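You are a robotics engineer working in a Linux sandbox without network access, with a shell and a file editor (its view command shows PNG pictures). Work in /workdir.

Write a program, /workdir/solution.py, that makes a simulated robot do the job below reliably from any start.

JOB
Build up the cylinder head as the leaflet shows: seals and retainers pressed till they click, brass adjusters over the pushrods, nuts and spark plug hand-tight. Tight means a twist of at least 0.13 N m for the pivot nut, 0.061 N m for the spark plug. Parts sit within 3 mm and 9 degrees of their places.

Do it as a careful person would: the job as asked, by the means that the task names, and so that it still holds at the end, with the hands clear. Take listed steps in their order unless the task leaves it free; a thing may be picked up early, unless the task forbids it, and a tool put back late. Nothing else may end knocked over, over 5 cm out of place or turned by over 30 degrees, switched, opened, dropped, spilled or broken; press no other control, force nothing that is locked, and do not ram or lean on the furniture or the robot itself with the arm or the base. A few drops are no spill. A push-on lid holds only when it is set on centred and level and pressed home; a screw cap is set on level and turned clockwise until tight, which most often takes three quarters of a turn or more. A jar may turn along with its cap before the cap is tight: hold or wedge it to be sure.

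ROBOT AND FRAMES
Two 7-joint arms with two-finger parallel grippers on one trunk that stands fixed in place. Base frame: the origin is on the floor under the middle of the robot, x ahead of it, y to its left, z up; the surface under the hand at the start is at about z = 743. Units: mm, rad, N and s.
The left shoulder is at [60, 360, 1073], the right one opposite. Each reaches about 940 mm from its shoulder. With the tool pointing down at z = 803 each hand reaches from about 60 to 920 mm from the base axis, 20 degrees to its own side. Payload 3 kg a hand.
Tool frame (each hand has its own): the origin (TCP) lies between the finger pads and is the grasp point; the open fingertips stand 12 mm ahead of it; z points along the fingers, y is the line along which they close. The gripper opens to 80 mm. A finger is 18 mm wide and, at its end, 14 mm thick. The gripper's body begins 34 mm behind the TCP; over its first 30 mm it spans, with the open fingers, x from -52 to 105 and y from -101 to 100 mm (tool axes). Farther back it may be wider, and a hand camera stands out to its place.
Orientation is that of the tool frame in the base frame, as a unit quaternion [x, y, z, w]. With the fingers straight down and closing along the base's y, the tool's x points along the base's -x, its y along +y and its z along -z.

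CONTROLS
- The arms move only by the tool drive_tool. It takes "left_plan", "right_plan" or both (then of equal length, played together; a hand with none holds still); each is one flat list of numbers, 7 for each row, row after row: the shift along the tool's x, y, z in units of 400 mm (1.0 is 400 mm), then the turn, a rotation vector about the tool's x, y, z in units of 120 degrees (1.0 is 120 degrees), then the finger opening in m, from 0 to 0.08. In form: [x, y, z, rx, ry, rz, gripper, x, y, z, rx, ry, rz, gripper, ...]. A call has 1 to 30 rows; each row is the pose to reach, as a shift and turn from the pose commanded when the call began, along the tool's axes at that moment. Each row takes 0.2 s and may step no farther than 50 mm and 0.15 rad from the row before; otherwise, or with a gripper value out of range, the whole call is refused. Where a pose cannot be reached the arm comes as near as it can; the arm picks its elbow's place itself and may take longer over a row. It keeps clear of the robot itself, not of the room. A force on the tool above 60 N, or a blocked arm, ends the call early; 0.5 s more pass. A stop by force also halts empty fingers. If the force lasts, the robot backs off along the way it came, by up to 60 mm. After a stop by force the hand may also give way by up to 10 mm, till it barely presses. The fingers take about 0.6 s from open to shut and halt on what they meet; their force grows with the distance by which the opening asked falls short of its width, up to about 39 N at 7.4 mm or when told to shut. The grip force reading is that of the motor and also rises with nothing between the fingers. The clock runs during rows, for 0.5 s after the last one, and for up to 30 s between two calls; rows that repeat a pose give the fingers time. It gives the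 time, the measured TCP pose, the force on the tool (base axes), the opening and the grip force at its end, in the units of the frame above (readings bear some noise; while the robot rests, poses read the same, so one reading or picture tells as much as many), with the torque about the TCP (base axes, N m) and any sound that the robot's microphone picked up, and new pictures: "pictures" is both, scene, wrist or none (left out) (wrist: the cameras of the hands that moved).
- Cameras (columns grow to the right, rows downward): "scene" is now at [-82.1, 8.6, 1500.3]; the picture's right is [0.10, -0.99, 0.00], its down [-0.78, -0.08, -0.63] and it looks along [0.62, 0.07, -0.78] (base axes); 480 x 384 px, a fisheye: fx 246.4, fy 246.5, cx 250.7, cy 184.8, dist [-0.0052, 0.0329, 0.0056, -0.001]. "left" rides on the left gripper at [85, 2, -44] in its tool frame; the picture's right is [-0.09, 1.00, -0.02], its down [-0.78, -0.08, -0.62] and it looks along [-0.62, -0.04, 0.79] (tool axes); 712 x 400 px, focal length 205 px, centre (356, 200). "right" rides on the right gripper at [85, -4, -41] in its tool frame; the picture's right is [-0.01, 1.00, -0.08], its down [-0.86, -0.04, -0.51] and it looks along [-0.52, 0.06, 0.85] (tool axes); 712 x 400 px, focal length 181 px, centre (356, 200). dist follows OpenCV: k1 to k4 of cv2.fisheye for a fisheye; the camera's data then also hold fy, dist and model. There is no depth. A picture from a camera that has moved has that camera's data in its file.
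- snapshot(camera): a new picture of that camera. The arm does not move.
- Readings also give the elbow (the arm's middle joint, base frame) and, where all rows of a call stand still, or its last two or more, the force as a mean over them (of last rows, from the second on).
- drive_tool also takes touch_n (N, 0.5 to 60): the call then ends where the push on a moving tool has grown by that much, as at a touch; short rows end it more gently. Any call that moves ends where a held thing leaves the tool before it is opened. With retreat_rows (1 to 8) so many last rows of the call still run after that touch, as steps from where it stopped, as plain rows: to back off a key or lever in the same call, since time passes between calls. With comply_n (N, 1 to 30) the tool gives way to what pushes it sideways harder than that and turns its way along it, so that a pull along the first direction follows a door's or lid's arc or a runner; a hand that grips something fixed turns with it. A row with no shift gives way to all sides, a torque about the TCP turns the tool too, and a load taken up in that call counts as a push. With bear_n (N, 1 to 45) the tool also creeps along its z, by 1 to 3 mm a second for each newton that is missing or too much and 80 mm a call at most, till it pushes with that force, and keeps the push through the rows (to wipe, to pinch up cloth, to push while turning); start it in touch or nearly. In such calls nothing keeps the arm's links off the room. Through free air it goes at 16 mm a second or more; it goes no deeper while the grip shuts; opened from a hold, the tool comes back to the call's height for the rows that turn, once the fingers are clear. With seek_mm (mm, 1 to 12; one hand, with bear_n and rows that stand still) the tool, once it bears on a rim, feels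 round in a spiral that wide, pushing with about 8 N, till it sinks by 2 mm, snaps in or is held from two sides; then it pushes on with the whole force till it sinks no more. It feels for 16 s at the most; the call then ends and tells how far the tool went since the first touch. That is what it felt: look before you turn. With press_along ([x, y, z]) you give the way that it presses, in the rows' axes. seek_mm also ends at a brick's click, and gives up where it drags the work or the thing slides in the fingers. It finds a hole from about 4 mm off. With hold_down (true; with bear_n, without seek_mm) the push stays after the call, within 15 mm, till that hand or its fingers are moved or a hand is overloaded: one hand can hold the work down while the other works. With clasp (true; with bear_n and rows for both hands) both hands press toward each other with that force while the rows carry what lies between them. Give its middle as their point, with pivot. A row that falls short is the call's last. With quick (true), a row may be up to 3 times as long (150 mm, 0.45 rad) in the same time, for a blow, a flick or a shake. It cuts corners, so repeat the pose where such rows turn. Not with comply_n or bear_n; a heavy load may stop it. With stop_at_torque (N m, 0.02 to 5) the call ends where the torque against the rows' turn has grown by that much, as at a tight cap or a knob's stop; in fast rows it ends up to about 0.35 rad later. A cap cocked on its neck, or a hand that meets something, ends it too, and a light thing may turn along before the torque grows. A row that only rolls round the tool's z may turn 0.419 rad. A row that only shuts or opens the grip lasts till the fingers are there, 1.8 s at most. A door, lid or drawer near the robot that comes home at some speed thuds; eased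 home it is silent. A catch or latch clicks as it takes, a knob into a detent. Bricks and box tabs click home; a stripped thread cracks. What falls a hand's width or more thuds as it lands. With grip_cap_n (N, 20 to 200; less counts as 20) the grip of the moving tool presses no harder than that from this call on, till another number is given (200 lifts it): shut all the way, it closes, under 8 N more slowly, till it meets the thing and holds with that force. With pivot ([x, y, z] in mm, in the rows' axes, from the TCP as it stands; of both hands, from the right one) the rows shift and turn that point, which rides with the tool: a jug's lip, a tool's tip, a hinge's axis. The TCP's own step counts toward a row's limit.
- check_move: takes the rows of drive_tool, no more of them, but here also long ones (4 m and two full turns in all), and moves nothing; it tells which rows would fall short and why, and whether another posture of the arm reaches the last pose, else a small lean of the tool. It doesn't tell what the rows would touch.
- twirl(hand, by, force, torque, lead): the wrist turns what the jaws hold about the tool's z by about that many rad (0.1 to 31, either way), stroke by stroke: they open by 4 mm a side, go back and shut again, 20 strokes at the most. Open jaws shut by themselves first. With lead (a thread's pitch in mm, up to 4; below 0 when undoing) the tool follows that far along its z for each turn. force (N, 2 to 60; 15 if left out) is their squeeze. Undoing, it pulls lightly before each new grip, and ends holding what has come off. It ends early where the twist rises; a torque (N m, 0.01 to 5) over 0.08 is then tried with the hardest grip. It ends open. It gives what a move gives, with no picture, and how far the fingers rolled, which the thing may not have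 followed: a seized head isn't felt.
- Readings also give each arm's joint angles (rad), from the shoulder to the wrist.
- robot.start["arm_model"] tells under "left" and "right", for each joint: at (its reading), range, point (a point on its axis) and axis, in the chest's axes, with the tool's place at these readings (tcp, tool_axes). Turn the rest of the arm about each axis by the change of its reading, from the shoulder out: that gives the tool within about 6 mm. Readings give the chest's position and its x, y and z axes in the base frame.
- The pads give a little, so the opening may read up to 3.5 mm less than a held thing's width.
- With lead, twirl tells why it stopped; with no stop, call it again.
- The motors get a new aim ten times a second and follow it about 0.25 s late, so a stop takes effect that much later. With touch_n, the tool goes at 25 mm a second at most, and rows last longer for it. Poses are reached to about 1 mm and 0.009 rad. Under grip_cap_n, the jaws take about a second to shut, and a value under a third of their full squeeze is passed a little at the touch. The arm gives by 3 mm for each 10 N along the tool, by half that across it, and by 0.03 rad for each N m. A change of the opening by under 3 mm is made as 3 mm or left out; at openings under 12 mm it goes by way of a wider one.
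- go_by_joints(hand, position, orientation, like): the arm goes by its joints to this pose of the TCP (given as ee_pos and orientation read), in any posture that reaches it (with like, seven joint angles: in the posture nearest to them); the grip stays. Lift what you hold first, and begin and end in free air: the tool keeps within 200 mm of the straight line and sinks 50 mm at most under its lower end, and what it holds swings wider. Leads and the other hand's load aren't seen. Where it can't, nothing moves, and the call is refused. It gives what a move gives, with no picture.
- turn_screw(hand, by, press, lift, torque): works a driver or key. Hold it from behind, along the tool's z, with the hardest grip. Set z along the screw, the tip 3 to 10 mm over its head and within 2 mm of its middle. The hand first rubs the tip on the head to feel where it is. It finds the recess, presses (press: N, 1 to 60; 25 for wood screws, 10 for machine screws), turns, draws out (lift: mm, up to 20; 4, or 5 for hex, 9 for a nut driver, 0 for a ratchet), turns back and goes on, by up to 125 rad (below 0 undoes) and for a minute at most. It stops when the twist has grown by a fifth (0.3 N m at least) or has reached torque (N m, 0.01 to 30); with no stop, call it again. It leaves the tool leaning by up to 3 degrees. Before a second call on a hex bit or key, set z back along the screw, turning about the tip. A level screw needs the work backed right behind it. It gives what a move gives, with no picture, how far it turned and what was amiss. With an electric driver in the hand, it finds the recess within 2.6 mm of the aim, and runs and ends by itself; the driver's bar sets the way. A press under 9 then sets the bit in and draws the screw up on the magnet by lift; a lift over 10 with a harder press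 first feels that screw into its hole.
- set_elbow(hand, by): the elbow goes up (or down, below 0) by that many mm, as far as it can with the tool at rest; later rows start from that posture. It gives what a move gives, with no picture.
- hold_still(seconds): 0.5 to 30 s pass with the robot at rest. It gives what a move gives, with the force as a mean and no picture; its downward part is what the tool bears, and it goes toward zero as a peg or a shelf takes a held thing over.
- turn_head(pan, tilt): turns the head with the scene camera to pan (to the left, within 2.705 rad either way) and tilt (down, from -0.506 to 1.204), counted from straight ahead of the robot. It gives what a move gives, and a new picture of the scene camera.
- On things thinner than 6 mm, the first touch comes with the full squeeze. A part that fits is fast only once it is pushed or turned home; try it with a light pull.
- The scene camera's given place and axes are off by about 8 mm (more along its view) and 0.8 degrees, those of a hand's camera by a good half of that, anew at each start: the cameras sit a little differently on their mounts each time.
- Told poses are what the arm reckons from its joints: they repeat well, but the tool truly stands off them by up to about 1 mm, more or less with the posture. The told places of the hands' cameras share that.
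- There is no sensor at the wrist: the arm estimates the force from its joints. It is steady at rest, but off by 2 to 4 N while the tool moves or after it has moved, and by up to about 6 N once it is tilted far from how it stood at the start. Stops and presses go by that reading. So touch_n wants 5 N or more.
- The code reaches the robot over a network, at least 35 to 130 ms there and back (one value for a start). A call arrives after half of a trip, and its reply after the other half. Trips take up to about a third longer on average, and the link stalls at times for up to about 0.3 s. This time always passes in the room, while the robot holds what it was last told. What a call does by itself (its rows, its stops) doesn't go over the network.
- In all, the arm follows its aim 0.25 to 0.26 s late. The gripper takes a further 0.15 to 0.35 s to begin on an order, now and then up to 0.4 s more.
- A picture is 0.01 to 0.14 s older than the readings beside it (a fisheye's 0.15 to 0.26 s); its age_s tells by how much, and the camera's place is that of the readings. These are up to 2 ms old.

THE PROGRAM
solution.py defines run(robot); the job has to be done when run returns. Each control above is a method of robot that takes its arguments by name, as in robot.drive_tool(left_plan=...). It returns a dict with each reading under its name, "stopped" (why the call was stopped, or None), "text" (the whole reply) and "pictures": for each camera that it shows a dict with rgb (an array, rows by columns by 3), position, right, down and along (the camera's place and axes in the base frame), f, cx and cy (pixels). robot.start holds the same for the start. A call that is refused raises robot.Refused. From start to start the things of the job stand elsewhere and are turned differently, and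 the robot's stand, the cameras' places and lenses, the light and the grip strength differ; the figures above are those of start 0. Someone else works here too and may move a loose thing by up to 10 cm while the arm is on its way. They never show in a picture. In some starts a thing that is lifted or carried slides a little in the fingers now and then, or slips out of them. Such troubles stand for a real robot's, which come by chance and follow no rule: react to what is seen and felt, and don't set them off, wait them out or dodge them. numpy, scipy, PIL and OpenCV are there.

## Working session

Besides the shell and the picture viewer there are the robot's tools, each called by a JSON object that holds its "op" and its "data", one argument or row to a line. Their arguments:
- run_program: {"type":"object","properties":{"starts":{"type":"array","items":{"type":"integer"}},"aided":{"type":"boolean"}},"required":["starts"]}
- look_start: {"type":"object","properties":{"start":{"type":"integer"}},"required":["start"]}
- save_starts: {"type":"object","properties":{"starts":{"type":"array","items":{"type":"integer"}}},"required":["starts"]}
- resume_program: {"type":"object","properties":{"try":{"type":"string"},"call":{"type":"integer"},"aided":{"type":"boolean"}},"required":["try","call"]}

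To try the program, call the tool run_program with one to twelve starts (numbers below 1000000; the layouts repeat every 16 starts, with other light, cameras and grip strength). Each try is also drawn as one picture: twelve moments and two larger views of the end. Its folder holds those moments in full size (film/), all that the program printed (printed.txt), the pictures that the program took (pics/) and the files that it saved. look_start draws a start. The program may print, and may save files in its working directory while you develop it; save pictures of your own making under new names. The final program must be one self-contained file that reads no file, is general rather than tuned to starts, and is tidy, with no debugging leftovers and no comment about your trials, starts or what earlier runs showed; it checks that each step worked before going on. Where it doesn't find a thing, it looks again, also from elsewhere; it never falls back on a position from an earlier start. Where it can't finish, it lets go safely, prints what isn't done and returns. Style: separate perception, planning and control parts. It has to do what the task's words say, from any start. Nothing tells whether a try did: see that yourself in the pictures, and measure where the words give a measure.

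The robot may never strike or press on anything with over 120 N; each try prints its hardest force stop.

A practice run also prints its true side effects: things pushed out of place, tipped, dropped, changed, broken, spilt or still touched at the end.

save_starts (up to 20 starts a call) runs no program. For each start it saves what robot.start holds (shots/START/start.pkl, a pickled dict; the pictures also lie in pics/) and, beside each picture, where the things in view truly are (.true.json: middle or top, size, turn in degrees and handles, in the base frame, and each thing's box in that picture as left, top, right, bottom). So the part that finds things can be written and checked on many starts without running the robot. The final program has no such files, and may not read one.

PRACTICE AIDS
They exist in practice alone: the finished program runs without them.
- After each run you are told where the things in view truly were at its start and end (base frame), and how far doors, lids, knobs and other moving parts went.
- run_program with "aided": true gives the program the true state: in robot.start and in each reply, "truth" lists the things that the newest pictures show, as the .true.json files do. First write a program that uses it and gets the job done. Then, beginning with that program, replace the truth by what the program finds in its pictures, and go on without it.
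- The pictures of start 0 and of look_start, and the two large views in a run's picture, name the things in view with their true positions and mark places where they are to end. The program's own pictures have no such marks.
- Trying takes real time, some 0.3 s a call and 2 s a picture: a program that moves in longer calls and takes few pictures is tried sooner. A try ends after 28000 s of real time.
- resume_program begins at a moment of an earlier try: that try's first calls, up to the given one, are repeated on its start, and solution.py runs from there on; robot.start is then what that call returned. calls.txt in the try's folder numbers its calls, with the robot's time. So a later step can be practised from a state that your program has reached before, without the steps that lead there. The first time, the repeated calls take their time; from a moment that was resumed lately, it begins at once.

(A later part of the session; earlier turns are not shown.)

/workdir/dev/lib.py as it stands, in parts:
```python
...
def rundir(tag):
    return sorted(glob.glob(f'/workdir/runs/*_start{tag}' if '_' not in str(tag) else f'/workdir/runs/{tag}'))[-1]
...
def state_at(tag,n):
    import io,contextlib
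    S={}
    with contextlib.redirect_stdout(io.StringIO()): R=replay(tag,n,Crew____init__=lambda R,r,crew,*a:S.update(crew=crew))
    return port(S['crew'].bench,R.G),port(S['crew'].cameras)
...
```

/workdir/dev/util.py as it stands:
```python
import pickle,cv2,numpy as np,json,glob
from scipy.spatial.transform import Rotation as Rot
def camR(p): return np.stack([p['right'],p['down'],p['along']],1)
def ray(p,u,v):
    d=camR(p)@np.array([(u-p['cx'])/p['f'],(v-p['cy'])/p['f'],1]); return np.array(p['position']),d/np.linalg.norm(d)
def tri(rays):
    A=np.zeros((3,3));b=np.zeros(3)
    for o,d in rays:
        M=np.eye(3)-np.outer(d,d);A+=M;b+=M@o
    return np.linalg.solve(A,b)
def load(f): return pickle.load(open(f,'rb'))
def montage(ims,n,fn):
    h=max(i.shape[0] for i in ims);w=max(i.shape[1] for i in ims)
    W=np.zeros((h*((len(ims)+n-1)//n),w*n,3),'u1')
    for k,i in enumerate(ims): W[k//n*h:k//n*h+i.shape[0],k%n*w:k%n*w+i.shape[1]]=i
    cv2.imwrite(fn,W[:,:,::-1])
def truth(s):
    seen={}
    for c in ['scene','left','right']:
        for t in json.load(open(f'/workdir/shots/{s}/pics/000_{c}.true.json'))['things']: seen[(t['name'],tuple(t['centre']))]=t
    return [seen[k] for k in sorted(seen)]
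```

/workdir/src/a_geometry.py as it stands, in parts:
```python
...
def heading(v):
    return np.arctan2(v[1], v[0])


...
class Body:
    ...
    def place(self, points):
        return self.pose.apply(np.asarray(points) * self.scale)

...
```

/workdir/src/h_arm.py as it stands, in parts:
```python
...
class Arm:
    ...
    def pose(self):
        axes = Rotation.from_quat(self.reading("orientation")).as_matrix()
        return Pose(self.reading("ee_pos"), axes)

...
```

```bash
cd /workdir && cat src/e_parts.py
```

```text
# ======================================================================================
# Perception: loose parts
# ======================================================================================

# Mean and spread of (brightness, red over green, blue over green), as logarithms against the table's.
LOOKS = {
    "table": ((0, 0, 0), (0.09, 0.03, 0.03)),
    "shade": ((-0.35, 0, 0), (0.3, 0.04, 0.05)),
    "wood": ((-0.5, 0.32, -0.15), (0.35, 0.09, 0.1)),
    "metal": ((-0.12, 0.06, 0.06), (0.4, 0.05, 0.05)),
    "black": ((-0.9, 0.08, 0.09), (0.35, 0.06, 0.06)),
    "brass": ((-0.25, 0.28, -0.48), (0.45, 0.1, 0.22)),
    "green": ((-0.9, -0.38, -0.2), (0.4, 0.18, 0.11)),
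    "dull green": ((-0.7, -0.16, -0.08), (0.35, 0.07, 0.06)),
    "blue": ((-0.75, -0.17, 0.43), (0.45, 0.11, 0.16)),
    "white": ((0.32, 0.1, 0.07), (0.22, 0.05, 0.05)),
}
SQUAT = ("seal", "spring", "retainer", "nut")
ON_SIDE = turn(Y * np.pi / 2) @ turn(Z * np.pi / 2)
DOUBTS = 2


@dataclass(eq=False)
class Part:
    kind: str
    body: Body
    doubts: int = 0  # how often a close look may still overrule the face on which it is thought to rest

    @property
    def middle(self):
        return self.body.place(middle_of(self.kind))

    @property
    def shell(self):
        return self.body.place(shell_of(self.kind))

    @property
    def uprightness(self):
        return self.body.pose.R[2, 2]

    @property
    def lying(self):
        return abs(self.uprightness) < (0.95 if self.kind == "pushrod" else 0.5)

    @property
    def is_standing_rod(self):
        return self.kind == "pushrod" and not self.lying

    @property
    def level_axis(self):
        """The level axis of a resting part along which it is usually gripped."""
        return self.body.pose.R[:, 2 if self.lying and self.kind != "rocker" else 0]

    def carried(self, pose):
        """The part moved by a pose; this also takes a held part between tool and base frame."""
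        return replace(self, body=replace(self.body, pose=pose @ self.body.pose))


@cache
def shell_of(kind):
    return np.concatenate([solid.shell(5) for solid in SHAPES[kind]])


def middle_of(kind):
    return Z * shell_of(kind)[:, 2].max() / 2


def resting(kind, spot, axes, scale):
    """The part with these axes, resting on the level of spot with its middle above it."""
    offset = axes @ middle_of(kind) * [1, 1, 0] + Z * (shell_of(kind) @ axes[2]).min()
    return Body(SHAPES[kind], Pose(spot - offset * scale, axes), scale)


def come_to_rest(part, level):
    """The part after it has been let go just over a level: on the face that was most nearly down."""
    axes = part.body.pose.R
    up = max(np.r_[axes.T, -axes.T], key=lambda axis: axis[2])
    axes = turn(unit(np.cross(up, Z)) * np.arccos(min(up[2], 1))) @ axes
    if part.kind == "spring" and axes[2, 2] < -0.5:
        axes = axes @ DOWN  # both ends are alike
    return Part(part.kind, resting(part.kind, [*part.middle[:2], level], axes, part.body.scale), DOUBTS)


def turned_over(part):
    return part.carried(Pose(part.middle, DOWN) @ Pose(-part.middle))


def skew_in(tool, part):
    """The angle by which the shutting pads of a tool turn a resting part."""
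    skew = heading(tool.R[:, 1]) + np.pi / 2 - heading(part.level_axis)
    return wrap(skew, np.pi if part.kind == "pushrod" else np.pi / 2) * (part.kind == "rocker" or part.lying)


def squared_up(tool, part, share=1.0):
    """A resting part after the pads have centred it and turned it by this share of its skew."""
    pivot = tool.p if part.kind == "pushrod" else part.middle
    turned = part.carried(Pose(pivot, turn(Z * share * skew_in(tool, part))) @ Pose(-pivot))
    return turned.carried(Pose(-tool.R[:, 1] * tool.local(pivot if share < 1 else turned.middle)[1]))


class Colours:
    """Per pixel and paint, the evidence that a view shows that paint rather than bare ground: 0 to 200."""

    def __init__(self, view, fixed, table):
        self.view, drawn = view, view.render(fixed, 2)
        self.on_table = view.free & (drawn == 0) & (view.render([table]) > 0)
        self.on_wood = view.free & (drawn == PAINTS.index("wood"))
        self.on_wood &= cv2.dilate(np.uint8(drawn > PAINTS.index("wood")), None) == 0
        red, green, blue = view.light()
        look = np.dstack([(red + green + blue) / 3, red - green, blue - green])
        look -= np.median(look[self.on_table][::5], 0) if self.on_table.any() else 0
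        self.bare = self.on_table & (norm(look[..., 1:], axis=2) < 0.06)
        look[..., 0] -= smooth_fill(look[..., 0], self.bare)
        look[..., 1:] /= np.maximum(norm(look[..., 1:], axis=2, keepdims=True) / 0.52, 1)
        fits = {name: likelihood(look, *LOOKS[name]) for name in LOOKS}
        if self.on_wood.any():
            fits["wood"] += likelihood(look, np.median(look[self.on_wood], 0), (0.35, 0.06, 0.05))
        fits["metal"] += 0.25 * fits["shade"]  # it mirrors the table
        fits["brass"] += 0.6 * (look[..., 0] > 0.1)  # glare
        fits["green"] += 0.5 * fits["dull green"]
        usual = fits["table"] + 0.25 * fits["shade"] + self.on_wood * fits["wood"] + 0.6
        odds = np.dstack([(fits[paint] + 0.15) / usual for paint in PAINTS])
        self.evidence = np.uint8(100.5 + 50 * np.clip(np.log(odds), -2, 2))

    def known(self, on_wood):
        return (self.on_table | self.on_wood) if on_wood else self.on_table

    def match(self, body):
        """Summed evidence over the pixels that a body would cover, and their number."""
        drawn = self.view.render([body])
        rows, columns = np.nonzero((drawn > 0) & self.known(True))
        values = np.maximum(self.evidence[rows, columns, drawn[rows, columns]] / 100 - 1, -0.5)
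        values = values[self.on_table[rows, columns] | (values > 0)]
        return np.array([values.sum(), len(values)])


def likelihood(look, mean, spread):
    off = (look - np.float32(mean)) / np.float32(spread)
    return np.exp(-0.5 * np.einsum("ijk,ijk->ij", off, off)) / np.float32(15.75 * np.prod(spread))


def smooth_fill(values, known):
    """A smooth surface through the known values."""
    small = cv2.resize(np.dstack([values * known, np.float32(known)]), None, fx=0.25, fy=0.25,
                       interpolation=cv2.INTER_AREA)
    total, weight = cv2.split(cv2.GaussianBlur(small, (0, 0), 3) + 0.03 * cv2.GaussianBlur(small, (0, 0), 15))
    return cv2.resize(total / (weight + 1e-4), values.shape[::-1])


PLAN_STEP = 2.0


def plan_view(colours, spots, on_wood):
    """The views' evidence, averaged over a level grid of points."""
    total, weights = 0.0, 0.02
    for c in colours:
        pixels, depth = c.view.project(spots), c.view.camera().local(spots)[..., 2]
        weight = sample(np.pad(np.float32(c.known(on_wood))[1:-1, 1:-1], 1), pixels)
        weight *= np.float32((depth > 20) * (300 / np.maximum(depth, 200)) ** 3)
        total = total + weight[..., None] * (sample(c.evidence, pixels) / np.float32(100) - 1)
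        weights = weights + weight
    return total / weights[..., None]


def stencil(body):
    """The paints of a body near the origin as seen from above, and a band of ground round it."""
    reach = norm(body.hull[:, :2], axis=1).max() + 14
    ground = grid(span(reach, PLAN_STEP), span(reach, PLAN_STEP), -1.0)
    entries = body.entries(1e5 * Z, ground.reshape(-1, 3)) - 1e-8 * np.arange(len(body.solids))[:, None]
    paints = np.array([PAINTS.index(s.paint) for s in body.solids])[entries.argmin(0)]
    paints = np.where(entries.min(0) < 1, paints, 0).reshape(ground.shape[:2])
    away = ndimage.distance_transform_edt(paints == 0) * PLAN_STEP
    return paints, (away > 7) & (away < 13)


def likely_places(plan, spots, frame, kind, axes, scale):
    """Bodies of a kind, resting with the given axes turned any way, that suit a plan view; the best first."""
    round_about = kind != "rocker" and axes[2, 2] > 0.9
    yaws = [0.0] if round_about else rad(np.arange(0, 360, 15))
    anything = np.maximum(plan[..., PAINTS.index("metal"):].max(2), 0)
    layers, scores = cv2.split(plan), []
    for yaw in yaws:
        paints, band = stencil(resting(kind, np.zeros(3), turn(Z * yaw) @ axes, scale))
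        areas = {p: int((paints == p).sum()) ** 0.5 for p in np.unique(paints)[1:]}
        inside = sum(cv2.filter2D(layers[p], -1, np.float32(paints == p) / a) for p, a in areas.items())
        scores.append(inside / sum(areas.values()) - cv2.filter2D(anything, -1, np.float32(band) / band.sum()))
    best, turns = np.max(scores, 0), np.argmax(scores, 0)
    for peak in peaks_of(best, 9, 0.05):
        yield resting(kind, spots[peak], frame @ turn(Z * yaws[turns[peak]]) @ axes, scale)


def nearest_views(views, body, others, count):
    merit = [v.sees(body.hull, others).mean() ** 2 / max(v.camera().local(body.pose.p)[2], 50) for v in views]
    return [views[i] for i in np.argsort(merit)[::-1][:count] if merit[i] > 0.2 * max(merit)]


def pin_down(views, kind, guess, others, slack=5.5):
    """Edge support and exact place of a part that is known to about slack mm."""
    upright = abs(guess.pose.R[2, 2]) > 0.9
    turns = rad([-20, 0, 20]) if kind == "nut" and upright else [0.0]
    play = 0.16 if kind in ("nut", "rocker") or not upright else 0.0
    moves = lattice(span(slack, 0.7), span(slack, 0.7), (0,), span(play, 0.04))
    _, body = best_scored(search_edges(views, adjusted(guess, np.array([0, 0, 0, a])), moves, others) for a in turns)
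    if kind == "pushrod" and not upright and len(views) > 1:
        return refit(views, body, (1.5, 1.5, 1.5, play / 2, 1e-4, 0.06), (3, 2, 1.5), others)
    return refit(views, body, (1.5, 1.5, 0.4, play / 2 + 1e-4), (2, 1.5), others)


def overlaps(kind, body, others):
    points = body.place(shell_of(kind))
    return any(other.distance(points).min() < -2.5 for other in others)


def candidate_fits(views, kind, guess, others, slack):
    """Fits of a guess with their edge support, with the variants that edges alone cannot tell apart."""
    support, body = pin_down(views, kind, guess, others, slack)
    yield support, body
    if kind == "rocker":  # end for end
        middle = guess.place(middle_of(kind))
        turned = replace(guess, pose=Pose(middle, turn(Z * np.pi)) @ Pose(-middle) @ guess.pose)
        yield pin_down(views, kind, turned, others, slack)
    if kind == "pushrod":  # the gleam along it passes for one of its edges
        aside = 3 * unit(np.cross(Z, body.pose.R[:, 2]))
        for shift in (aside, -aside):
            yield refit(views, adjusted(body, shift), (0.5, 0.5, 0.1, 0.01), (1.5,), others)


def appraisals(colours, kind, guess, others, slack=5.5):
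    """(edge support, colour evidence, part) for each fit of a guess."""
    near = nearest_views([c.view for c in colours], guess, others, 5)
    for support, body in candidate_fits(near, kind, guess, others, slack) if near else ():
        total, area = sum(c.match(body) for c in colours if c.view in near)
        yield support, total / (area + 5), Part(kind, body)


def rated(colours, kind, guess, others):
    """How convincing a guess is, from 0 to 1, and the part fitted to it."""
    results = [(0.0, None)]
    if not overlaps(kind, replace(guess, scale=0.6 * guess.scale), others):
        near = nearest_views([c.view for c in colours], guess, others, 3)
        in_view = min(sum(Trace(view, guess, 2, others).shown for view in near) / 2, 1) ** 2
        results += [(in_view * np.clip([support / 0.3 - 1, colour / 0.45], 0, 1).prod(), part)
                    for support, colour, part in appraisals(colours, kind, guess, others)
                    if not overlaps(kind, part.body, others)]
    return best_scored(results)


def overhang(base, point):
    """How far a point lies outside the rim of the table, the head's board or the rack."""
    return base.solids[0].side_distance(base.local(point)[None, :2])[0]


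class Finder:
    """Finds parts that rest on the table, the head's board or the rack, in a set of views."""

    RIM = 30  # so near the table's edge, the edge itself may pass for a pushrod

    def __init__(self, colours, bench, middle, reach):
        def ground(centre, size):
            return grid(span(size[0], PLAN_STEP), span(size[1], PLAN_STEP), 0) @ bench.head.pose.R.T + centre

        self.colours, self.bench, self.plans = colours, bench, {}
        self.surfaces = [(bench.table, ground([*middle[:2], bench.level], reach))]
        for base in (bench.head, bench.rack):
            centre = base.place([*base.solids[0].corners.mean(0), base.solids[0].z1])
            if (abs((centre - middle) @ bench.head.pose.R)[:2] < np.add(reach, (75, 115))).all():
                self.surfaces.append((base, ground(centre, (86, 128))))

    def guesses(self, kind, axes):
        head = self.bench.head
        rise = 4 * round((resting(kind, np.zeros(3), axes, 1.0).place(middle_of(kind))[2] + 1) / 4)
        for index, (base, spots) in enumerate(self.surfaces):
            if (index, rise) not in self.plans:
                self.plans[index, rise] = plan_view(self.colours, spots + Z * rise, on_wood=index > 0)
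            places = likely_places(self.plans[index, rise], spots, head.pose.R, kind, axes, head.scale)
            limit = -self.RIM if kind == "pushrod" and base is self.bench.table else 4
            within = (guess for guess in places if overhang(base, guess.place(middle_of(kind))) < limit)
            yield from itertools.islice(within, 3 if index else 10)

    def propped_rods(self):
        """Guesses of pushrods that lean on something or lie across it."""
        (table, spots), head, layer, ridges = self.surfaces[0], self.bench.head, 4, []
        for rise in range(3, 96, layer):
            plan = plan_view(self.colours, spots + Z * rise, on_wood=True)
            shine = plan[..., [PAINTS.index("metal"), PAINTS.index("white")]].max(2).clip(0)
            ridges.append(shine - cv2.blur(shine, (11, 11)))
        props = [*itertools.product((0, 18), range(0, 49, 6)), (8, 0), (12, 0), (8, 6)]
        poses = [Pose(Z * lift, turn(Z * rad(yaw)) @ turn(-Y * rad(pitch)) @ ON_SIDE)
                 for yaw in range(0, 360, 6) for lift, pitch in props]
        axis = np.outer(np.linspace(4, 86, 12) * head.scale, Z)
        best, choice = np.zeros_like(shine), np.zeros(shine.shape, int)
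        for index, pose in enumerate(poses):
            steps = np.rint(pose.apply(axis) / (PLAN_STEP, PLAN_STEP, layer)).astype(int)
            score = sum(np.roll(ridges[k], (-i, -j), (0, 1)) for i, j, k in steps)
            choice[score > best] = index
            best = np.maximum(best, score)
        peaks = [peak for peak in peaks_of(best, 9, 0.5) if overhang(table, spots[peak]) < -self.RIM]
        return [Body(SHAPES["pushrod"], Pose(spots[peak] + 3 * Z, head.pose.R) @ poses[choice[peak]], head.scale)
                for peak in peaks[:10]]

    def find(self, kind, count, taken, rests, convincing):
        """Up to count parts of a kind that are not among those already taken."""
        others = self.bench.fixed + [part.body for part in taken]
        guesses = [guess for axes in rests for guess in self.guesses(kind, axes)]
        guesses += self.propped_rods() if kind == "pushrod" else []
        results = [rated(self.colours, kind, guess, others) for guess in guesses]
        found = []
        for merit, part in sorted(results, key=lambda result: -result[0]):
            if merit > convincing and all(norm(part.middle - p.middle) > 12 for p in found):
                flat_rod = kind == "pushrod" and part.shell[:, 2].max() < self.bench.level + 12
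                found.append(come_to_rest(part, self.bench.level) if flat_rod else part)
        return found[:count]


def find_standing_rods(views, bench):
    """Pushrods that stand upright in or beside the rack, the clearest first."""
    stem = Body([Round(3, 36, 86, edges="s")], Pose(bench.rack.pose.p).at_height(bench.level + 4), bench.head.scale)
    moves = lattice(span(45, 0.8), span(120, 0.8), axes=bench.rack.pose.R)
    traces = [Trace(view, stem, 8, [bench.head]) for view in views]
    scores = sum(t.scores(stem, moves) for t in traces) / (sum(len(t.points) for t in traces) + 10)
    rods = []
    for _ in range(4):
        move = moves[scores.argmax()]
        guess = replace(adjusted(stem, move), solids=SHAPES["pushrod"])
        support, body = refit(nearest_views(views, guess, bench.fixed, 6), guess, (1, 1, 2), (2, 1.5), bench.fixed)
        rods += [Part("pushrod", body)] * int(support > 0.36)
        scores[norm(moves - move, axis=1) < 16] = -1
    return rods


@dataclass(eq=False)
class Bench:
    """What is known of the work place."""

    head: Body
    rack: Body
    leaflet: Body
    table: Body
    loose: list = field(default_factory=list)
    fitted: list = field(default_factory=list)
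    phantoms: list = field(default_factory=list)  # pushrods that seemed to stand where the fingers found none

    @cached_property
    def wall(self):
        return replace(self.table, solids=WALL)

    @property
    def fixed(self):
        return [self.head, self.rack, self.leaflet, self.wall]

    @property
    def level(self):
        return self.head.place([0, 0, -DECK_HEIGHT])[2]

    def is_on_head(self, part):
        return self.head.local(part.middle)[2] > -DECK_HEIGHT / 4

    def part_bodies(self, but=None):
        return [part.body for part in self.loose + self.fitted if part is not but]

    def obstacles(self, but=None):
        return self.fixed + self.part_bodies(but)

    def colours(self, views):
        known = self.fixed + [part.body for part in self.fitted]
        return [Colours(view, known, self.table) for view in views]
```

```bash
cd /workdir && cat runs/034_start1007/printed.txt; sed -n 118,165p runs/034_start1007/calls.txt | cut -c1-260; ls runs/034_start1007; cat dev/r44.py; cat dev/mid.py; cat dev/rec.py
```

```text
pushrod: it did not go in
pushrod: the pushrod is not where it was
pushrod: a move fell short (stopped in row 27 (right hand): the force on the tool passed its limit at 127 N (the readings are from after the stop); the commanded pose is now the measured one)
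pushrod: the pushrod is not where it was
The cylinder head is built up.
118 249.7 s drive_tool
119 253.1 s drive_tool
120 254.5 s drive_tool
121 258.1 s drive_tool
122 259.9 s drive_tool
123 261.1 s drive_tool
124 262.6 s drive_tool
125 279.8 s drive_tool
126 281.1 s drive_tool
127 287.3 s drive_tool
128 288.6 s drive_tool
129 292.8 s drive_tool
130 295.2 s drive_tool
131 312.4 s drive_tool
132 313.7 s drive_tool
133 328.7 s drive_tool
134 330.6 s drive_tool
135 333.8 s drive_tool
136 335.1 s drive_tool
137 336.5 s drive_tool
138 337.8 s check_move
139 339.4 s drive_tool
140 342.8 s drive_tool
141 344.4 s drive_tool
142 348.2 s drive_tool
143 350.0 s drive_tool
144 351.2 s drive_tool
145 356.5 s drive_tool
146 357.9 s drive_tool
147 359.2 s drive_tool
148 360.5 s drive_tool
149 363.1 s drive_tool
150 364.2 s check_move
151 367.4 s drive_tool
152 368.9 s drive_tool
153 372.3 s drive_tool
154 377.3 s drive_tool
155 382.2 s check_move
156 388.1 s drive_tool
157 392.6 s check_move
158 398.8 s drive_tool
159 401.2 s drive_tool
160 406.1 s drive_tool
161 409.6 s drive_tool
162 414.6 s drive_tool
163 417.7 s check_move
164 421.5 s drive_tool
165 425.1 s drive_tool
calls.txt
film
film.png
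pics
printed.txt
solution.py
from lib import *
tag,a,b=sys.argv[1],int(sys.argv[2]),int(sys.argv[3]); ims=[]
for f in sorted(glob.glob(rundir(tag)+'/pics/*.png')):
    k=int(os.path.basename(f)[:3])
    if a<=k<=b:
        j=json.load(open(f[:-4]+'.json')); print(os.path.basename(f),np.round(j['position']),np.round(j['along'],2))
        im=np.ascontiguousarray(cv2.imread(f)[::-1,::-1,::-1][:,156:556]); cv2.putText(im,str(k),(5,390),0,0.8,(255,255,0),2); ims.append(im)
montage(ims,4,'/workdir/v/r44.png')


_survey=Crew.survey
def _mid_survey(self,kinds):
    _survey(self,[k for k in kinds if k not in ('seal','spring','retainer')])
    self.bench.fitted=[seated_part(self.bench.head,k,s,FITTINGS[k].final) for k,s in PLACES[:6]]
Crew.survey=_mid_survey
_persist=Fitter.persist
def _only_rods(self,kind,spot):
    if kind=='pushrod': return _persist(self,kind,spot)
Fitter.persist=_only_rods
MOST_REPEATS=3


import pickle as _pickle, traceback as _tb
class _Rec:
    def __init__(s, robot):
        s.robot=robot; s.Refused=robot.Refused; s.start=robot.start; s.log=[('start',{},s.slim(robot.start))]
    def slim(s, r):
        r=dict(r); r['pictures']={c:{k:v for k,v in p.items() if k!='rgb'} for c,p in (r.get('pictures') or {}).items()}; return r
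    def __getattr__(s, name):
        def call(**kw):
            try: r=getattr(s.robot,name)(**kw)
            except s.Refused as e: s.log.append((name,kw,str(e))); raise
            s.log.append((name,kw,s.slim(r))); return r
        return call
_run=run
def run(robot):
    rec=_Rec(robot)
    try: _run(rec)
    except Exception: print(_tb.format_exc()[-900:])
    _pickle.dump(rec.log,open('log.pkl','wb'))
_build=Fitter.build
def _b(self):
    try: _build(self)
    except (Impasse,Setback): raise
    except Exception: print(_tb.format_exc()[-700:]); raise
Fitter.build=_b
```

```bash
cd /workdir && cat > solution.py <<'EOF'
import numpy as np
def run(robot):
    s=robot.start
    for k,v in s.items():
        if k.startswith('right') : print(k,v)
    print(s['text'][:400])
    r=robot.turn_head(pan=-0.35,tilt=0.75)
    for t in r.get('truth') or []:
        if any(w in str(t)[:60] for w in ('leaflet','pushrod','rack')): print(t)
    robot.snapshot(camera='right')
EOF
cat dev/lib.py
```

```text
import glob,pickle,json,os,sys,time
for _f in sorted(glob.glob('/workdir/src/*.py')): exec(compile(open(_f).read(),_f,'exec'))
from util import load,montage,truth
np.set_printoptions(suppress=True,linewidth=170,precision=3)
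def overlay(view,bodies,zoom=4,others=(),pad=12,size=None):
    T=[Trace(view,b,2,others) for b in bodies]
    px=np.concatenate([t.pixels for t in T])
    if not len(px): px=view.project(bodies[0].pose.p[None])
    lo=np.clip(px.min(0)-pad,0,view.size-10).astype(int);hi=np.clip(px.max(0)+pad,lo+8,view.size).astype(int)
    if size: zoom=size/max(hi-lo)
    im=cv2.resize(view.rgb[lo[1]:hi[1],lo[0]:hi[0]],None,fx=zoom,fy=zoom,interpolation=cv2.INTER_CUBIC)
    for t in T:
        m,w=t.match(np.zeros(len(t.pixels)),0.6)
        for p,ww in zip(t.pixels,w):
            q=((p-lo+.5)*zoom-.5)
            cv2.circle(im,(int(q[0]*16),int(q[1]*16)),14,(0,255,255) if ww>.4 else (255,0,0),-1,cv2.LINE_AA,4)
    return np.ascontiguousarray(im[::-1,::-1])
def mkview(r,h,fix,mount=None):
    tool=Pose(r[h+'_ee_pos'],Rotation.from_quat(r[h+'_orientation']).as_matrix())
    if mount is None: mount=tool.inverse()@told_camera(r['pictures'][h])
    return View(h,r['pictures'][h],mount,fix,r[h+'_opening'])
def meanmount(rs,h):
    ms=[Pose(r[h+'_ee_pos'],Rotation.from_quat(r[h+'_orientation']).as_matrix()).inverse()@told_camera(r['pictures'][h]) for r in rs]
    return Pose(np.mean([m.p for m in ms],0),Rotation.from_matrix([m.R for m in ms]).mean().as_matrix())
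def surveys():
    return {int(f.split('_start')[1].split('/')[0]):f for f in sorted(glob.glob('/workdir/runs/*/survey.pkl'))}
def load_survey(s):
    st,log,p,R,sc=load(surveys()[s]); fx={h:np.zeros(6) for h in HANDS}
    log=[(h,st) for h in HANDS]+log
    M={h:meanmount([r for k,r in log if k==h],h) for h in HANDS}
    return [mkview(r,h,fx[h],M[h]) for h,r in log],Body(HEAD,Pose(p,R),sc)
KIND={'pivot nut':'nut','pushrod':'pushrod','rocker arm':'rocker','spark plug':'plug','spring retainer':'retainer','stem seal':'seal','valve spring':'spring','leaflet':'leaflet'}
def truth_all(s):
    out=[]
    for k in (s%16,s%16+16,s%16+32):
        for t in truth(k):
            if not any(o['name']==t['name'] and norm(np.subtract(o['centre'],t['centre']))<12 for o in out): out.append(t)
    for t in out: t['kind']=KIND[t['name']]
    return out
def load_cal(s):
    V,_=load_survey(s); p,R,sc,fx=load(f'/tmp/cal{s}.pkl')
    for v,f in zip(V,fx): v.fix[:]=f
    return V,Body(HEAD,Pose(p,R),sc)
def load_scene(s):
    V,h=load_cal(s); r,l=[Body(S,Pose(p,R),sc) for S,(p,R,sc) in zip((RACK,LEAFLET),load(f'/tmp/fix{s}.pkl'))]
    return V,h,r,l
EXTRA={4:[('stem seal',[754,-51,747],61)]}
def true_bodies(s,h):
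    out=[];tz=h.place([0,0,-DECK_HEIGHT])[2]; T=truth_all(s); z0=np.median([t['foot_top_z'][0] for t in T])
    T+=[dict(kind=KIND[n],centre=c,yaw=y,foot_top_z=[z0,0]) for n,c,y in EXTRA.get(s%16,[])]
    for t in T:
        k=t['kind'];c=np.array(t['centre'],float);R=turn(Z*rad(t['yaw']+90)); up=t['foot_top_z'][0]-z0; c[2]=tz+(up if up>2.5 else 0)
        if k=='leaflet': continue
        if k=='plug': R=turn(Z*rad(t['yaw']))@turn(Y*np.pi/2)@turn(Z*np.pi/2); c=c+Z*10.3*h.scale-R[:,2]*35*h.scale
        out.append((k,Body(SHAPES[k],Pose(c,R),h.scale)))
    return out
def rundir(tag):
    return sorted(glob.glob(f'/workdir/runs/*_start{tag}' if '_' not in str(tag) else f'/workdir/runs/{tag}'))[-1]
class Replay:
    class Refused(Exception): pass
    class End(BaseException): pass
    def __init__(s,tag,until=1e9):
        s.dir=rundir(tag); s.log=load(s.dir+'/log.pkl'); s.n=0; s.until=until; s.files={(n,c):f for c in ('left','right','scene') for n,f in zip([n for n,e in enumerate(s.log) if not isinstance(e[2],str) and c in e[2]['pictures']],sorted(glob.glob(f'{s.dir}/pics/*_{c}.png')))}; s.start=s.reply(0)
    def reply(s,n):
        r=s.log[n][2]
        if isinstance(r,str): raise s.Refused(r)
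        return {**r,'pictures':{c:{**p,'rgb':cv2.imread(s.files[n,c])[:,:,::-1]} for c,p in r['pictures'].items()}}
    def __getattr__(s,name):
        def call(**kw):
            s.n+=1
            if s.n>=len(s.log) or s.n>s.until or s.log[s.n][0]!=name: raise s.End(s.n,name)
            return s.reply(s.n)
        return call

def replay(tag,until=1e9,**spies):
    R=Replay(tag,until); import types; M=types.ModuleType('old'); sys.modules['old']=M; G=M.__dict__; src='/workdir/solution.py' if os.environ.get('NEW') else R.dir+'/solution.py'; exec(compile(open(src).read(),src,'exec'),G); R.G=G
    def spy(name,fn):
        own,attr=name.split('__',1) if '__' in name else ('',name); own=G[own] if own else M; old=getattr(own,attr)
        def new(*a,**k):
            r=old(*a,**k); fn(R,r,*a,**k); return r
        setattr(own,attr,new)
    for k,f in spies.items(): spy(k,f)
    try: G['_run'](R)
    except R.End as e: pass
    return R
def true_near(R,p,n=None):
    T=R.log[n or R.n][2].get('truth',[]); return min(T,key=lambda t:norm(np.subtract(t['centre'],p))) if T else None
def port(o,G=None):
    """Objects of a replayed program as objects of the present source."""
    n=type(o).__name__
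    if n=='Pose': return Pose(o.p,o.R)
    if n=='Body':
        S=next((globals()[k] for k in ('HEAD','RACK','LEAFLET','TABLE') if o.solids is G.get(k)),None) or next((SHAPES[k] for k in SHAPES if o.solids is G['SHAPES'][k]),None) or [Prism(o.solids[0].corners,-1,0)]
        return Body(S,port(o.pose),o.scale)
    if n=='Part': return Part(o.kind,port(o.body,G),getattr(o,'doubts',2*getattr(o,'disturbed',0)))
    if n=='Bench': return Bench(*[port(getattr(o,k),G) for k in ('head','rack','leaflet','table','loose','fitted')])
    if n=='list': return [port(x,G) for x in o]
    if n=='dict': return {k:port(x,G) for k,x in o.items()}
    return o
def state_at(tag,n):
    import io,contextlib
    S={}
    with contextlib.redirect_stdout(io.StringIO()): R=replay(tag,n,Crew____init__=lambda R,r,crew,*a:S.update(crew=crew))
    return port(S['crew'].bench,R.G),port(S['crew'].cameras)
def plan_picture(bench,marks=(),zoom=1.2):
    r=Relief(bench,bench.part_bodies(),fixed_relief(bench)); im=cv2.applyColorMap(np.uint8(np.clip(np.sqrt((r.heights-r.level).clip(0)/260)*255,0,255)),cv2.COLORMAP_VIRIDIS)[:,:,::-1].copy()
    c=r.cells(bench.table.place(np.c_[bench.table.solids[0].corners,np.zeros(len(bench.table.solids[0].corners))])); cv2.polylines(im,[np.int32(np.c_[c[1],c[0]])],True,(255,255,255))
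    for pts,col in marks:
        for x,y in zip(*r.cells(np.atleast_2d(pts))): cv2.circle(im,(int(y),int(x)),2,col,-1)
    return cv2.resize(im[220:900,200:1320][::-1,::-1],None,fx=zoom,fy=zoom)
def events(what):
    for f in sorted(glob.glob('/workdir/keep/ev_*.pkl')):
        for e in load(f):
            if e['what']==what: yield e
def fullview(d): return View(**{**d,'picture':{**d['picture'],'rgb':cv2.imdecode(d['picture']['rgb'],1)}})
def pack(v):
    return dict(hand=v.hand,picture=dict(position=v.told.p,right=v.told.R[:,0],down=v.told.R[:,1],along=v.told.R[:,2],f=v.f,cx=v.centre[0]+.5,cy=v.centre[1]+.5,rgb=cv2.imencode('.png',v.rgb)[1]),mount=port(v.tool.inverse()@v.told),fix=v.fix.copy(),opening=v.opening)
def kept(prefix):
    for f in sorted(glob.glob(f'/workdir/keep/{prefix}_*.pkl')): yield from load(f)
```

{"op": "resume_program", "data": {
  "try": "034_start1007",
  "call": 156,
  "aided": true
}}

```text
start 1007: the program ran to its end; ended at 390 s after 2 calls; force stops 1, the hardest at 127 N; side effects: none; picture: runs/036_start1007/film.png
truly, at the start (base frame, mm): valve spring middle [449.0, -63.0, 757.0], turned -173.0 degrees; pushrod middle [641.0, -304.0, 791.0], turned 88.0 degrees; rocker arm middle [453.0, -138.0, 753.0], turned 79.0 degrees; valve spring middle [522.0, 91.0, 757.0], turned -81.0 degrees; pushrod middle [639.0, -352.0, 791.0], turned 88.0 degrees; rocker arm middle [668.0, 57.0, 753.0], turned -156.0 degrees; stem seal middle [410.0, 195.0, 750.0], turned -35.0 degrees; spring retainer middle [471.0, 291.0, 749.0], turned 172.0 degrees; pivot nut middle [395.0, 85.0, 751.0], turned 161.0 degrees; stem seal middle [496.0, -406.0, 750.0], turned 116.0 degrees; spring retainer middle [435.0, -189.0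, 749.0], turned 86.0 degrees; pivot nut middle [556.0, 139.0, 751.0], turned -17.0 degrees; spark plug middle [449.0, -367.0, 754.0], turned -169.0 degrees
truly, at the end (base frame, mm): valve spring middle [582.0, -100.0, 835.0], turned -171.0 degrees; pushrod middle [633.0, -60.0, 818.0], turned 84.0 degrees; rocker arm middle [453.0, -138.0, 753.0], turned 79.0 degrees; valve spring middle [583.0, -59.0, 835.0], turned -80.0 degrees; pushrod middle [601.0, -347.0, 767.0], turned -34.0 degrees; rocker arm middle [668.0, 57.0, 753.0], turned -156.0 degrees; stem seal middle [583.0, -101.0, 832.0], turned -36.0 degrees; spring retainer middle [584.0, -59.0, 852.0], turned 171.0 degrees; pivot nut middle [395.0, 85.0, 751.0], turned 161.0 degrees; stem seal middle [584.0, -59.0, 832.0], turned 115.0 degrees; spring retainer middle [583.0, -101.0, 852.0], turned 85.0 degrees; pivot nut middle [556.0, 139.0, 751.0], turned -17.0 degrees; spark plug middle [449.0, -367.0, 754.0], turned -169.0 degrees; leaflet middle [823.0, -66.0, 875.0], turned -92.0 degrees
right_ee_pos [698.8, -244.9, 845.0]
right_orientation [-0.675, 0.722, 0.101, 0.115]
right_ft_force [0.6, 0.3, 0.2]
right_torque [0.04, 0.0, -0.04]
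right_opening 23.7
right_gripper_force 0.1
right_joint angles [-0.307, 0.648, 0.466, 1.883, 0.051, 0.614, -1.477]
right_elbow [309.0, -400.1, 1280.9]
right joints allow a turn about the tool's z of [4.014, -2.793]
t: 388.1
left_ee_pos: [329.5, 539.5, 1111.1]
left_orientation: [0.0, 1.0, 0.0, -0.002]
left_ft_force: [1.1, -0.8, 0.3]
left_torque: [0.15, 0.21, -0.06]
left_opening: 49.9
left_gripper_force: 0.0
left_joint angles: [-0.185, -0.792, -0.333, 2.63, -0.246, 1.286, -0.353]
left_elbow: [-112.0, 355.0, 1350.0]
right_ee_pos: [698.8, -244.9, 845.0]
right_orientation: [-0.675, 0.722, 0.101, 0.115]
right_ft_f
{'name': 'pushrod', 'centre': [633.0, -60.0, 818.0], 'size': [6.0, 6.0, 85.0], 'yaw': 84.0, 'tilt': 0, 'foot_top_z': [775.0, 860.0]}
{'name': 'pushrod', 'centre': [601.0, -347.0, 767.0], 'size': [6.0, 6.0, 85.0], 'yaw': -34.0, 'tilt': 62, 'foot_top_z': [743.0, 790.0]}
{'name': 'leaflet', 'centre': [823.0, -66.0, 875.0], 'size': [413.0, 189.0, 261.0], 'yaw': -92.0, 'tilt': 0, 'foot_top_z': [745.0, 1005.0]}
```

```bash
cd /workdir && ls runs/036_start1007/pics runs/036_start1007/film; python3 -c "
import cv2,glob
f=sorted(glob.glob('runs/036_start1007/pics/*scene.png'))[-1]
im=cv2.imread(f); cv2.imwrite('v/a.png',cv2.resize(im,None,fx=2.2,fy=2.2,interpolation=cv2.INTER_CUBIC))"
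```

```text
runs/036_start1007/film:
00_0s.png
01_28s.png
02_46s.png
03_76s.png
04_99s.png
05_123s.png
06_155s.png
07_185s.png
08_229s.png
09_295s.png
10_348s.png
11_390s.png

runs/036_start1007/pics:
194_right.json
194_right.png
196_scene.json
196_scene.png
197_right.json
197_right.png
```

View /workdir/runs/036_start1007/film.png

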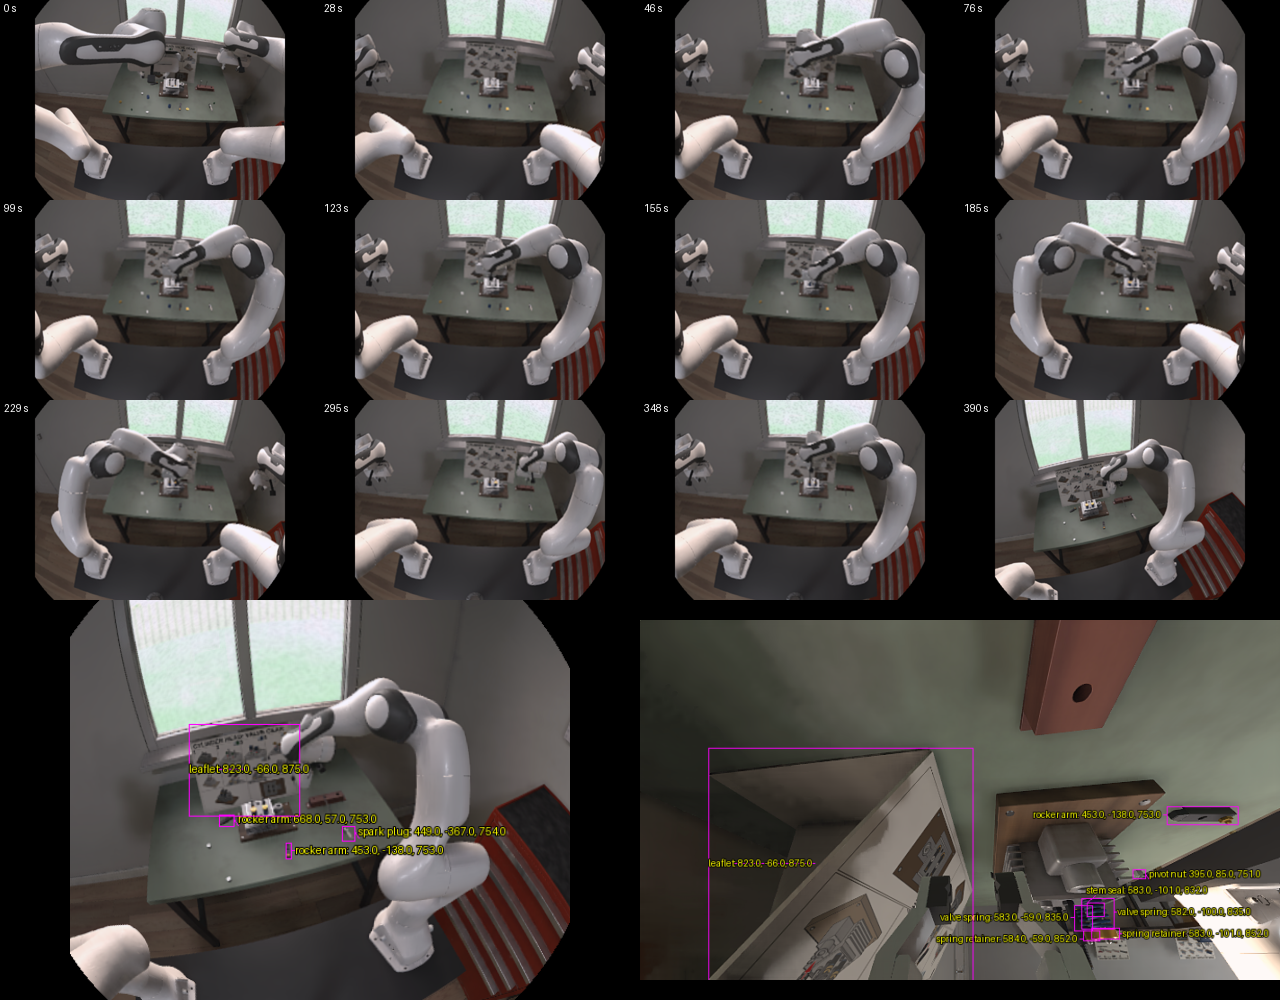

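```bash
cd /workdir && cat src/d_scene.py; cd dev; cat > t50.py <<'EOF'
from lib import *
for tag in sys.argv[1:]:
    b,c=state_at(tag,22)
    L=load(rundir(tag)+'/log.pkl')
    t=[t for e in L if not isinstance(e[2],str) for t in e[2].get('truth',[]) if t['name']=='leaflet'][0]
    h=b.leaflet.hull
    print(tag,'scale',round(b.leaflet.scale,3),'true',t['size'],round(t['size'][0]/396,3),'foot mid',b.leaflet.place([91,125,0]),t['centre'],'yaw',round(np.degrees(heading(b.leaflet.pose.R[:,0])),1),t['yaw']+90)
EOF
export OMP_NUM_THREADS=1 OPENBLAS_NUM_THREADS=1; cat par.sh; python3 t50.py 035_start1007
```

```text
# ======================================================================================
# Perception: the fixed things of the scene
# ======================================================================================

TABLE_GUESS = 743.0
MOUNT_ERROR = (3, 3, 5, 0.006, 0.006, 0.006)
WARMTH = {"table": 0.0, "wood": 1.0, "brass": 0.9, "metal": 0.35, "black": 0.3}


def paint_probes(solids, foot, step, margin=22):
    """Points on and round a model that show from its front, with how reddish each should be."""
    body = Body(solids, Pose())
    rim = np.concatenate([s.corners for s in solids if isinstance(s, Prism)])
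    xs, ys = (np.arange(a - margin, b + margin, step) for a, b in zip(rim.min(0), rim.max(0)))
    ground = np.array([(x, y, foot) for x in xs for y in ys])
    eye = np.array([-1500.0, 0.0, 4000.0])
    shares = np.vstack([body.entries(eye, ground), np.ones(len(ground))])
    points = eye + (ground - eye) * shares.min(0)[:, None]
    warmth = np.array([WARMTH[s.paint] for s in solids] + [WARMTH["table"]])[shares.argmin(0)]
    hidden = [body.hides(np.array([-220.0, y, 300.0]), points) for y in (-120, 120)]
    shown = ~np.any(hidden, 0)
    return points[shown], warmth[shown]


def search_by_paint(views, probes, spots, yaws, count):
    """The count best poses, among a grid of spots and yaws, at which the probes' colours show."""
    points, expected = probes
    score = np.zeros((len(yaws), *spots.shape[:2]))
    for view in views:
        red, green, _ = view.light()
        warmth = np.where(view.free, red - green, np.nan)
        for (i, yaw), row in itertools.product(enumerate(yaws), range(len(spots))):
            seen = sample(warmth, view.project(spots[row, :, None] + points @ turn(Z * yaw).T))
            known = np.isfinite(seen)
            seen, n = np.nan_to_num(seen), known.sum(-1) + 1e-6
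            mean_seen, mean_expected = seen.sum(-1) / n, known @ expected / n
            together = seen @ expected / n - mean_seen * mean_expected
            spread_seen = (seen ** 2).sum(-1) / n - mean_seen ** 2 + 0.05 ** 2
            spread_expected = known @ expected ** 2 / n - mean_expected ** 2 + 0.15 ** 2
            likeness = np.maximum(together, 0) / np.sqrt(spread_seen * spread_expected)
            score[i, row] += likeness ** 3 * n / len(points)
    return [Pose(spots[i[1:]], turn(Z * yaws[i[0]])) for i in peaks_of(score, 3)[:count]]


def grid(xs, ys, z):
    x, y = np.meshgrid(xs, ys, indexing="ij")
    return np.dstack([x, y, np.full(x.shape, z)])


def mean_support(fit, count):
    return np.average(fit.support[:count], weights=np.add(fit.shown[:count], 0.02))


def mount_shift(views):
    """How far a camera stands off its told place, from where it sees the finger pads."""
    moves = lattice(span(10.5, 0.7), span(10.5, 0.7), span(22, 1.4))
    scores = 0
    for view in views:
        pads = Body(finger_pads(view.opening), view.tool)
        turned = np.c_[moves[:, :3] @ view.camera().R.T, moves[:, 3:]]
        scores = scores + Trace(view, pads, 6, None).scores(pads, turned)
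    return views[0].fix[:3] - moves[scores.argmax(), :3]


def search_head(views, guess):
    """Match the head in single views, then settle its distance and size by all of them."""
    results = []
    for view in sorted(views, key=lambda v: -len(Trace(v, guess, 6).points))[:3]:
        camera = view.camera()
        moves = lattice(span(22, 2.2), span(22, 2.2), (0,), span(0.09, 0.03), span(0.1, 0.02), camera.R)
        _, head = search_edges([view], guess, moves)
        sight = (head.pose.p - camera.p) / head.scale
        slides = np.outer(1 - head.scale + span(0.12, 0.004), [*sight, 0, 1])
        results.append(search_edges(views, head, slides))
    return best_scored(results)


def find_head(views):
    """The head's rough place, or None."""
    spots = grid(np.arange(380, 900, 11), span(620, 11), TABLE_GUESS + DECK_HEIGHT)
    probes = paint_probes(HEAD, -DECK_HEIGHT, 16)
    poses = search_by_paint(views, probes, spots, rad(span(56, 8)), 3)
    score, head = best_scored(search_head(views, Body(HEAD, pose)) for pose in poses)
    return head if score > 0.09 else None


def calibrate(views, head):
    """Fit the head's place and size together with the errors of the cameras' mounts."""
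    fixes = {view.hand: view.fix for view in views}

    def arrange(values):
        body, fix = adjusted(head, values[:5]), dict(zip(fixes, values[5:].reshape(-1, 6)))
        pads = [(v, Body(finger_pads(v.opening), v.tool), fix[v.hand], None) for v in views]
        return [(v, body, fix[v.hand], ()) for v in views] + pads

    prior = (5, 5, 5, 0.05, 0.03) + MOUNT_ERROR * len(fixes)
    fit = fit_edges(arrange, prior, (4, 3, 2, 1.5), np.concatenate([np.zeros(5), *fixes.values()]))
    for fix, values in zip(fixes.values(), fit.values[5:].reshape(-1, 6)):
        fix[:] = values
    return mean_support(fit, len(views)), adjusted(head, fit.values[:5])


def refit(views, body, prior, reaches, others=()):
    """Refine a body's place by its edges; prior bounds its shift, turn and growth."""
    if not views:
        return 0.0, body
    fit = fit_edges(lambda values: [(v, adjusted(body, values), None, others) for v in views], prior, reaches)
    return mean_support(fit, len(views)), adjusted(body, fit.values)


def find_rack(views, head):
    middle = head.place([0, 0, -DECK_HEIGHT])
    spots = grid(span(200, 9), span(420, 9), 0) @ head.pose.R.T + middle
    points, warmth = paint_probes(RACK, 0, 11, 18)
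    yaws = heading(head.pose.R[:, 0]) + rad(span(30, 10))
    moves = lattice(span(14, 2), span(14, 2), (0,), span(0.1, 0.02))
    poses = search_by_paint(views[::2], (points * head.scale, warmth), spots, yaws, 6)
    _, rack = best_scored(search_edges(views, Body(RACK, pose, head.scale), moves, [head]) for pose in poses)
    return refit(views, rack, (2, 2, 0.5, 0.02), (3, 2), [head])[1]


def find_leaflet(views, head):
    """Find the foot line of the leaflet behind the head first, and then its whole outline."""
    upright, results = turn(X * np.pi / 2), []
    for y in (-120, -40, 40, 120):
        foot = Body(LEAFLET_FOOT, Pose(head.place([170, y, -DECK_HEIGHT]), head.pose.R @ upright))
        moves = lattice(span(110, 2), (0,), (0,), span(0.36, 0.012), axes=head.pose.R)
        face = Body(LEAFLET_FACE, search_edges(views, foot, moves, [head])[1].pose)
        moves = lattice(span(8, 2.7), span(50, 2), (0,), (0,), span(0.08, 0.01), face.pose.R @ upright.T)
        results.append(search_edges(views, face, moves, [head]))
    _, face = refit(views, best_scored(results)[1], (3, 3, 0.1, 0.02, 0.02), (4, 2), [head])
    return replace(face, solids=LEAFLET)


def find_table(views, head):
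    guess = Body(TABLE, Pose(head.place([-280, 0, -DECK_HEIGHT]), head.pose.R))
    moves = lattice(span(120, 4), span(120, 4), (0,), span(0.06, 0.015), axes=head.pose.R)
    return refit(views, search_edges(views, guess, moves, [head])[1], (3, 3, 0.1, 0.01, 0.01), (4, 2), [head])[1]


#!/bin/bash
# par.sh script args... : split args over two processes
export OMP_NUM_THREADS=1 OPENBLAS_NUM_THREADS=1; cd /workdir/dev; f=$1; shift; n=$(( ($#+1)/2 ))
python3 $f "${@:1:$n}" > /tmp/o1 2>&1 & python3 $f "${@:$((n+1))}" > /tmp/o2 2>&1; wait; cat /tmp/o1 /tmp/o2
035_start1007 scale 0.938 true [413.0, 189.0, 261.0] 1.043 foot mid [806.768 -44.677 863.217] [808.0, -67.0, 875.0] yaw -2.8 -5.0
```

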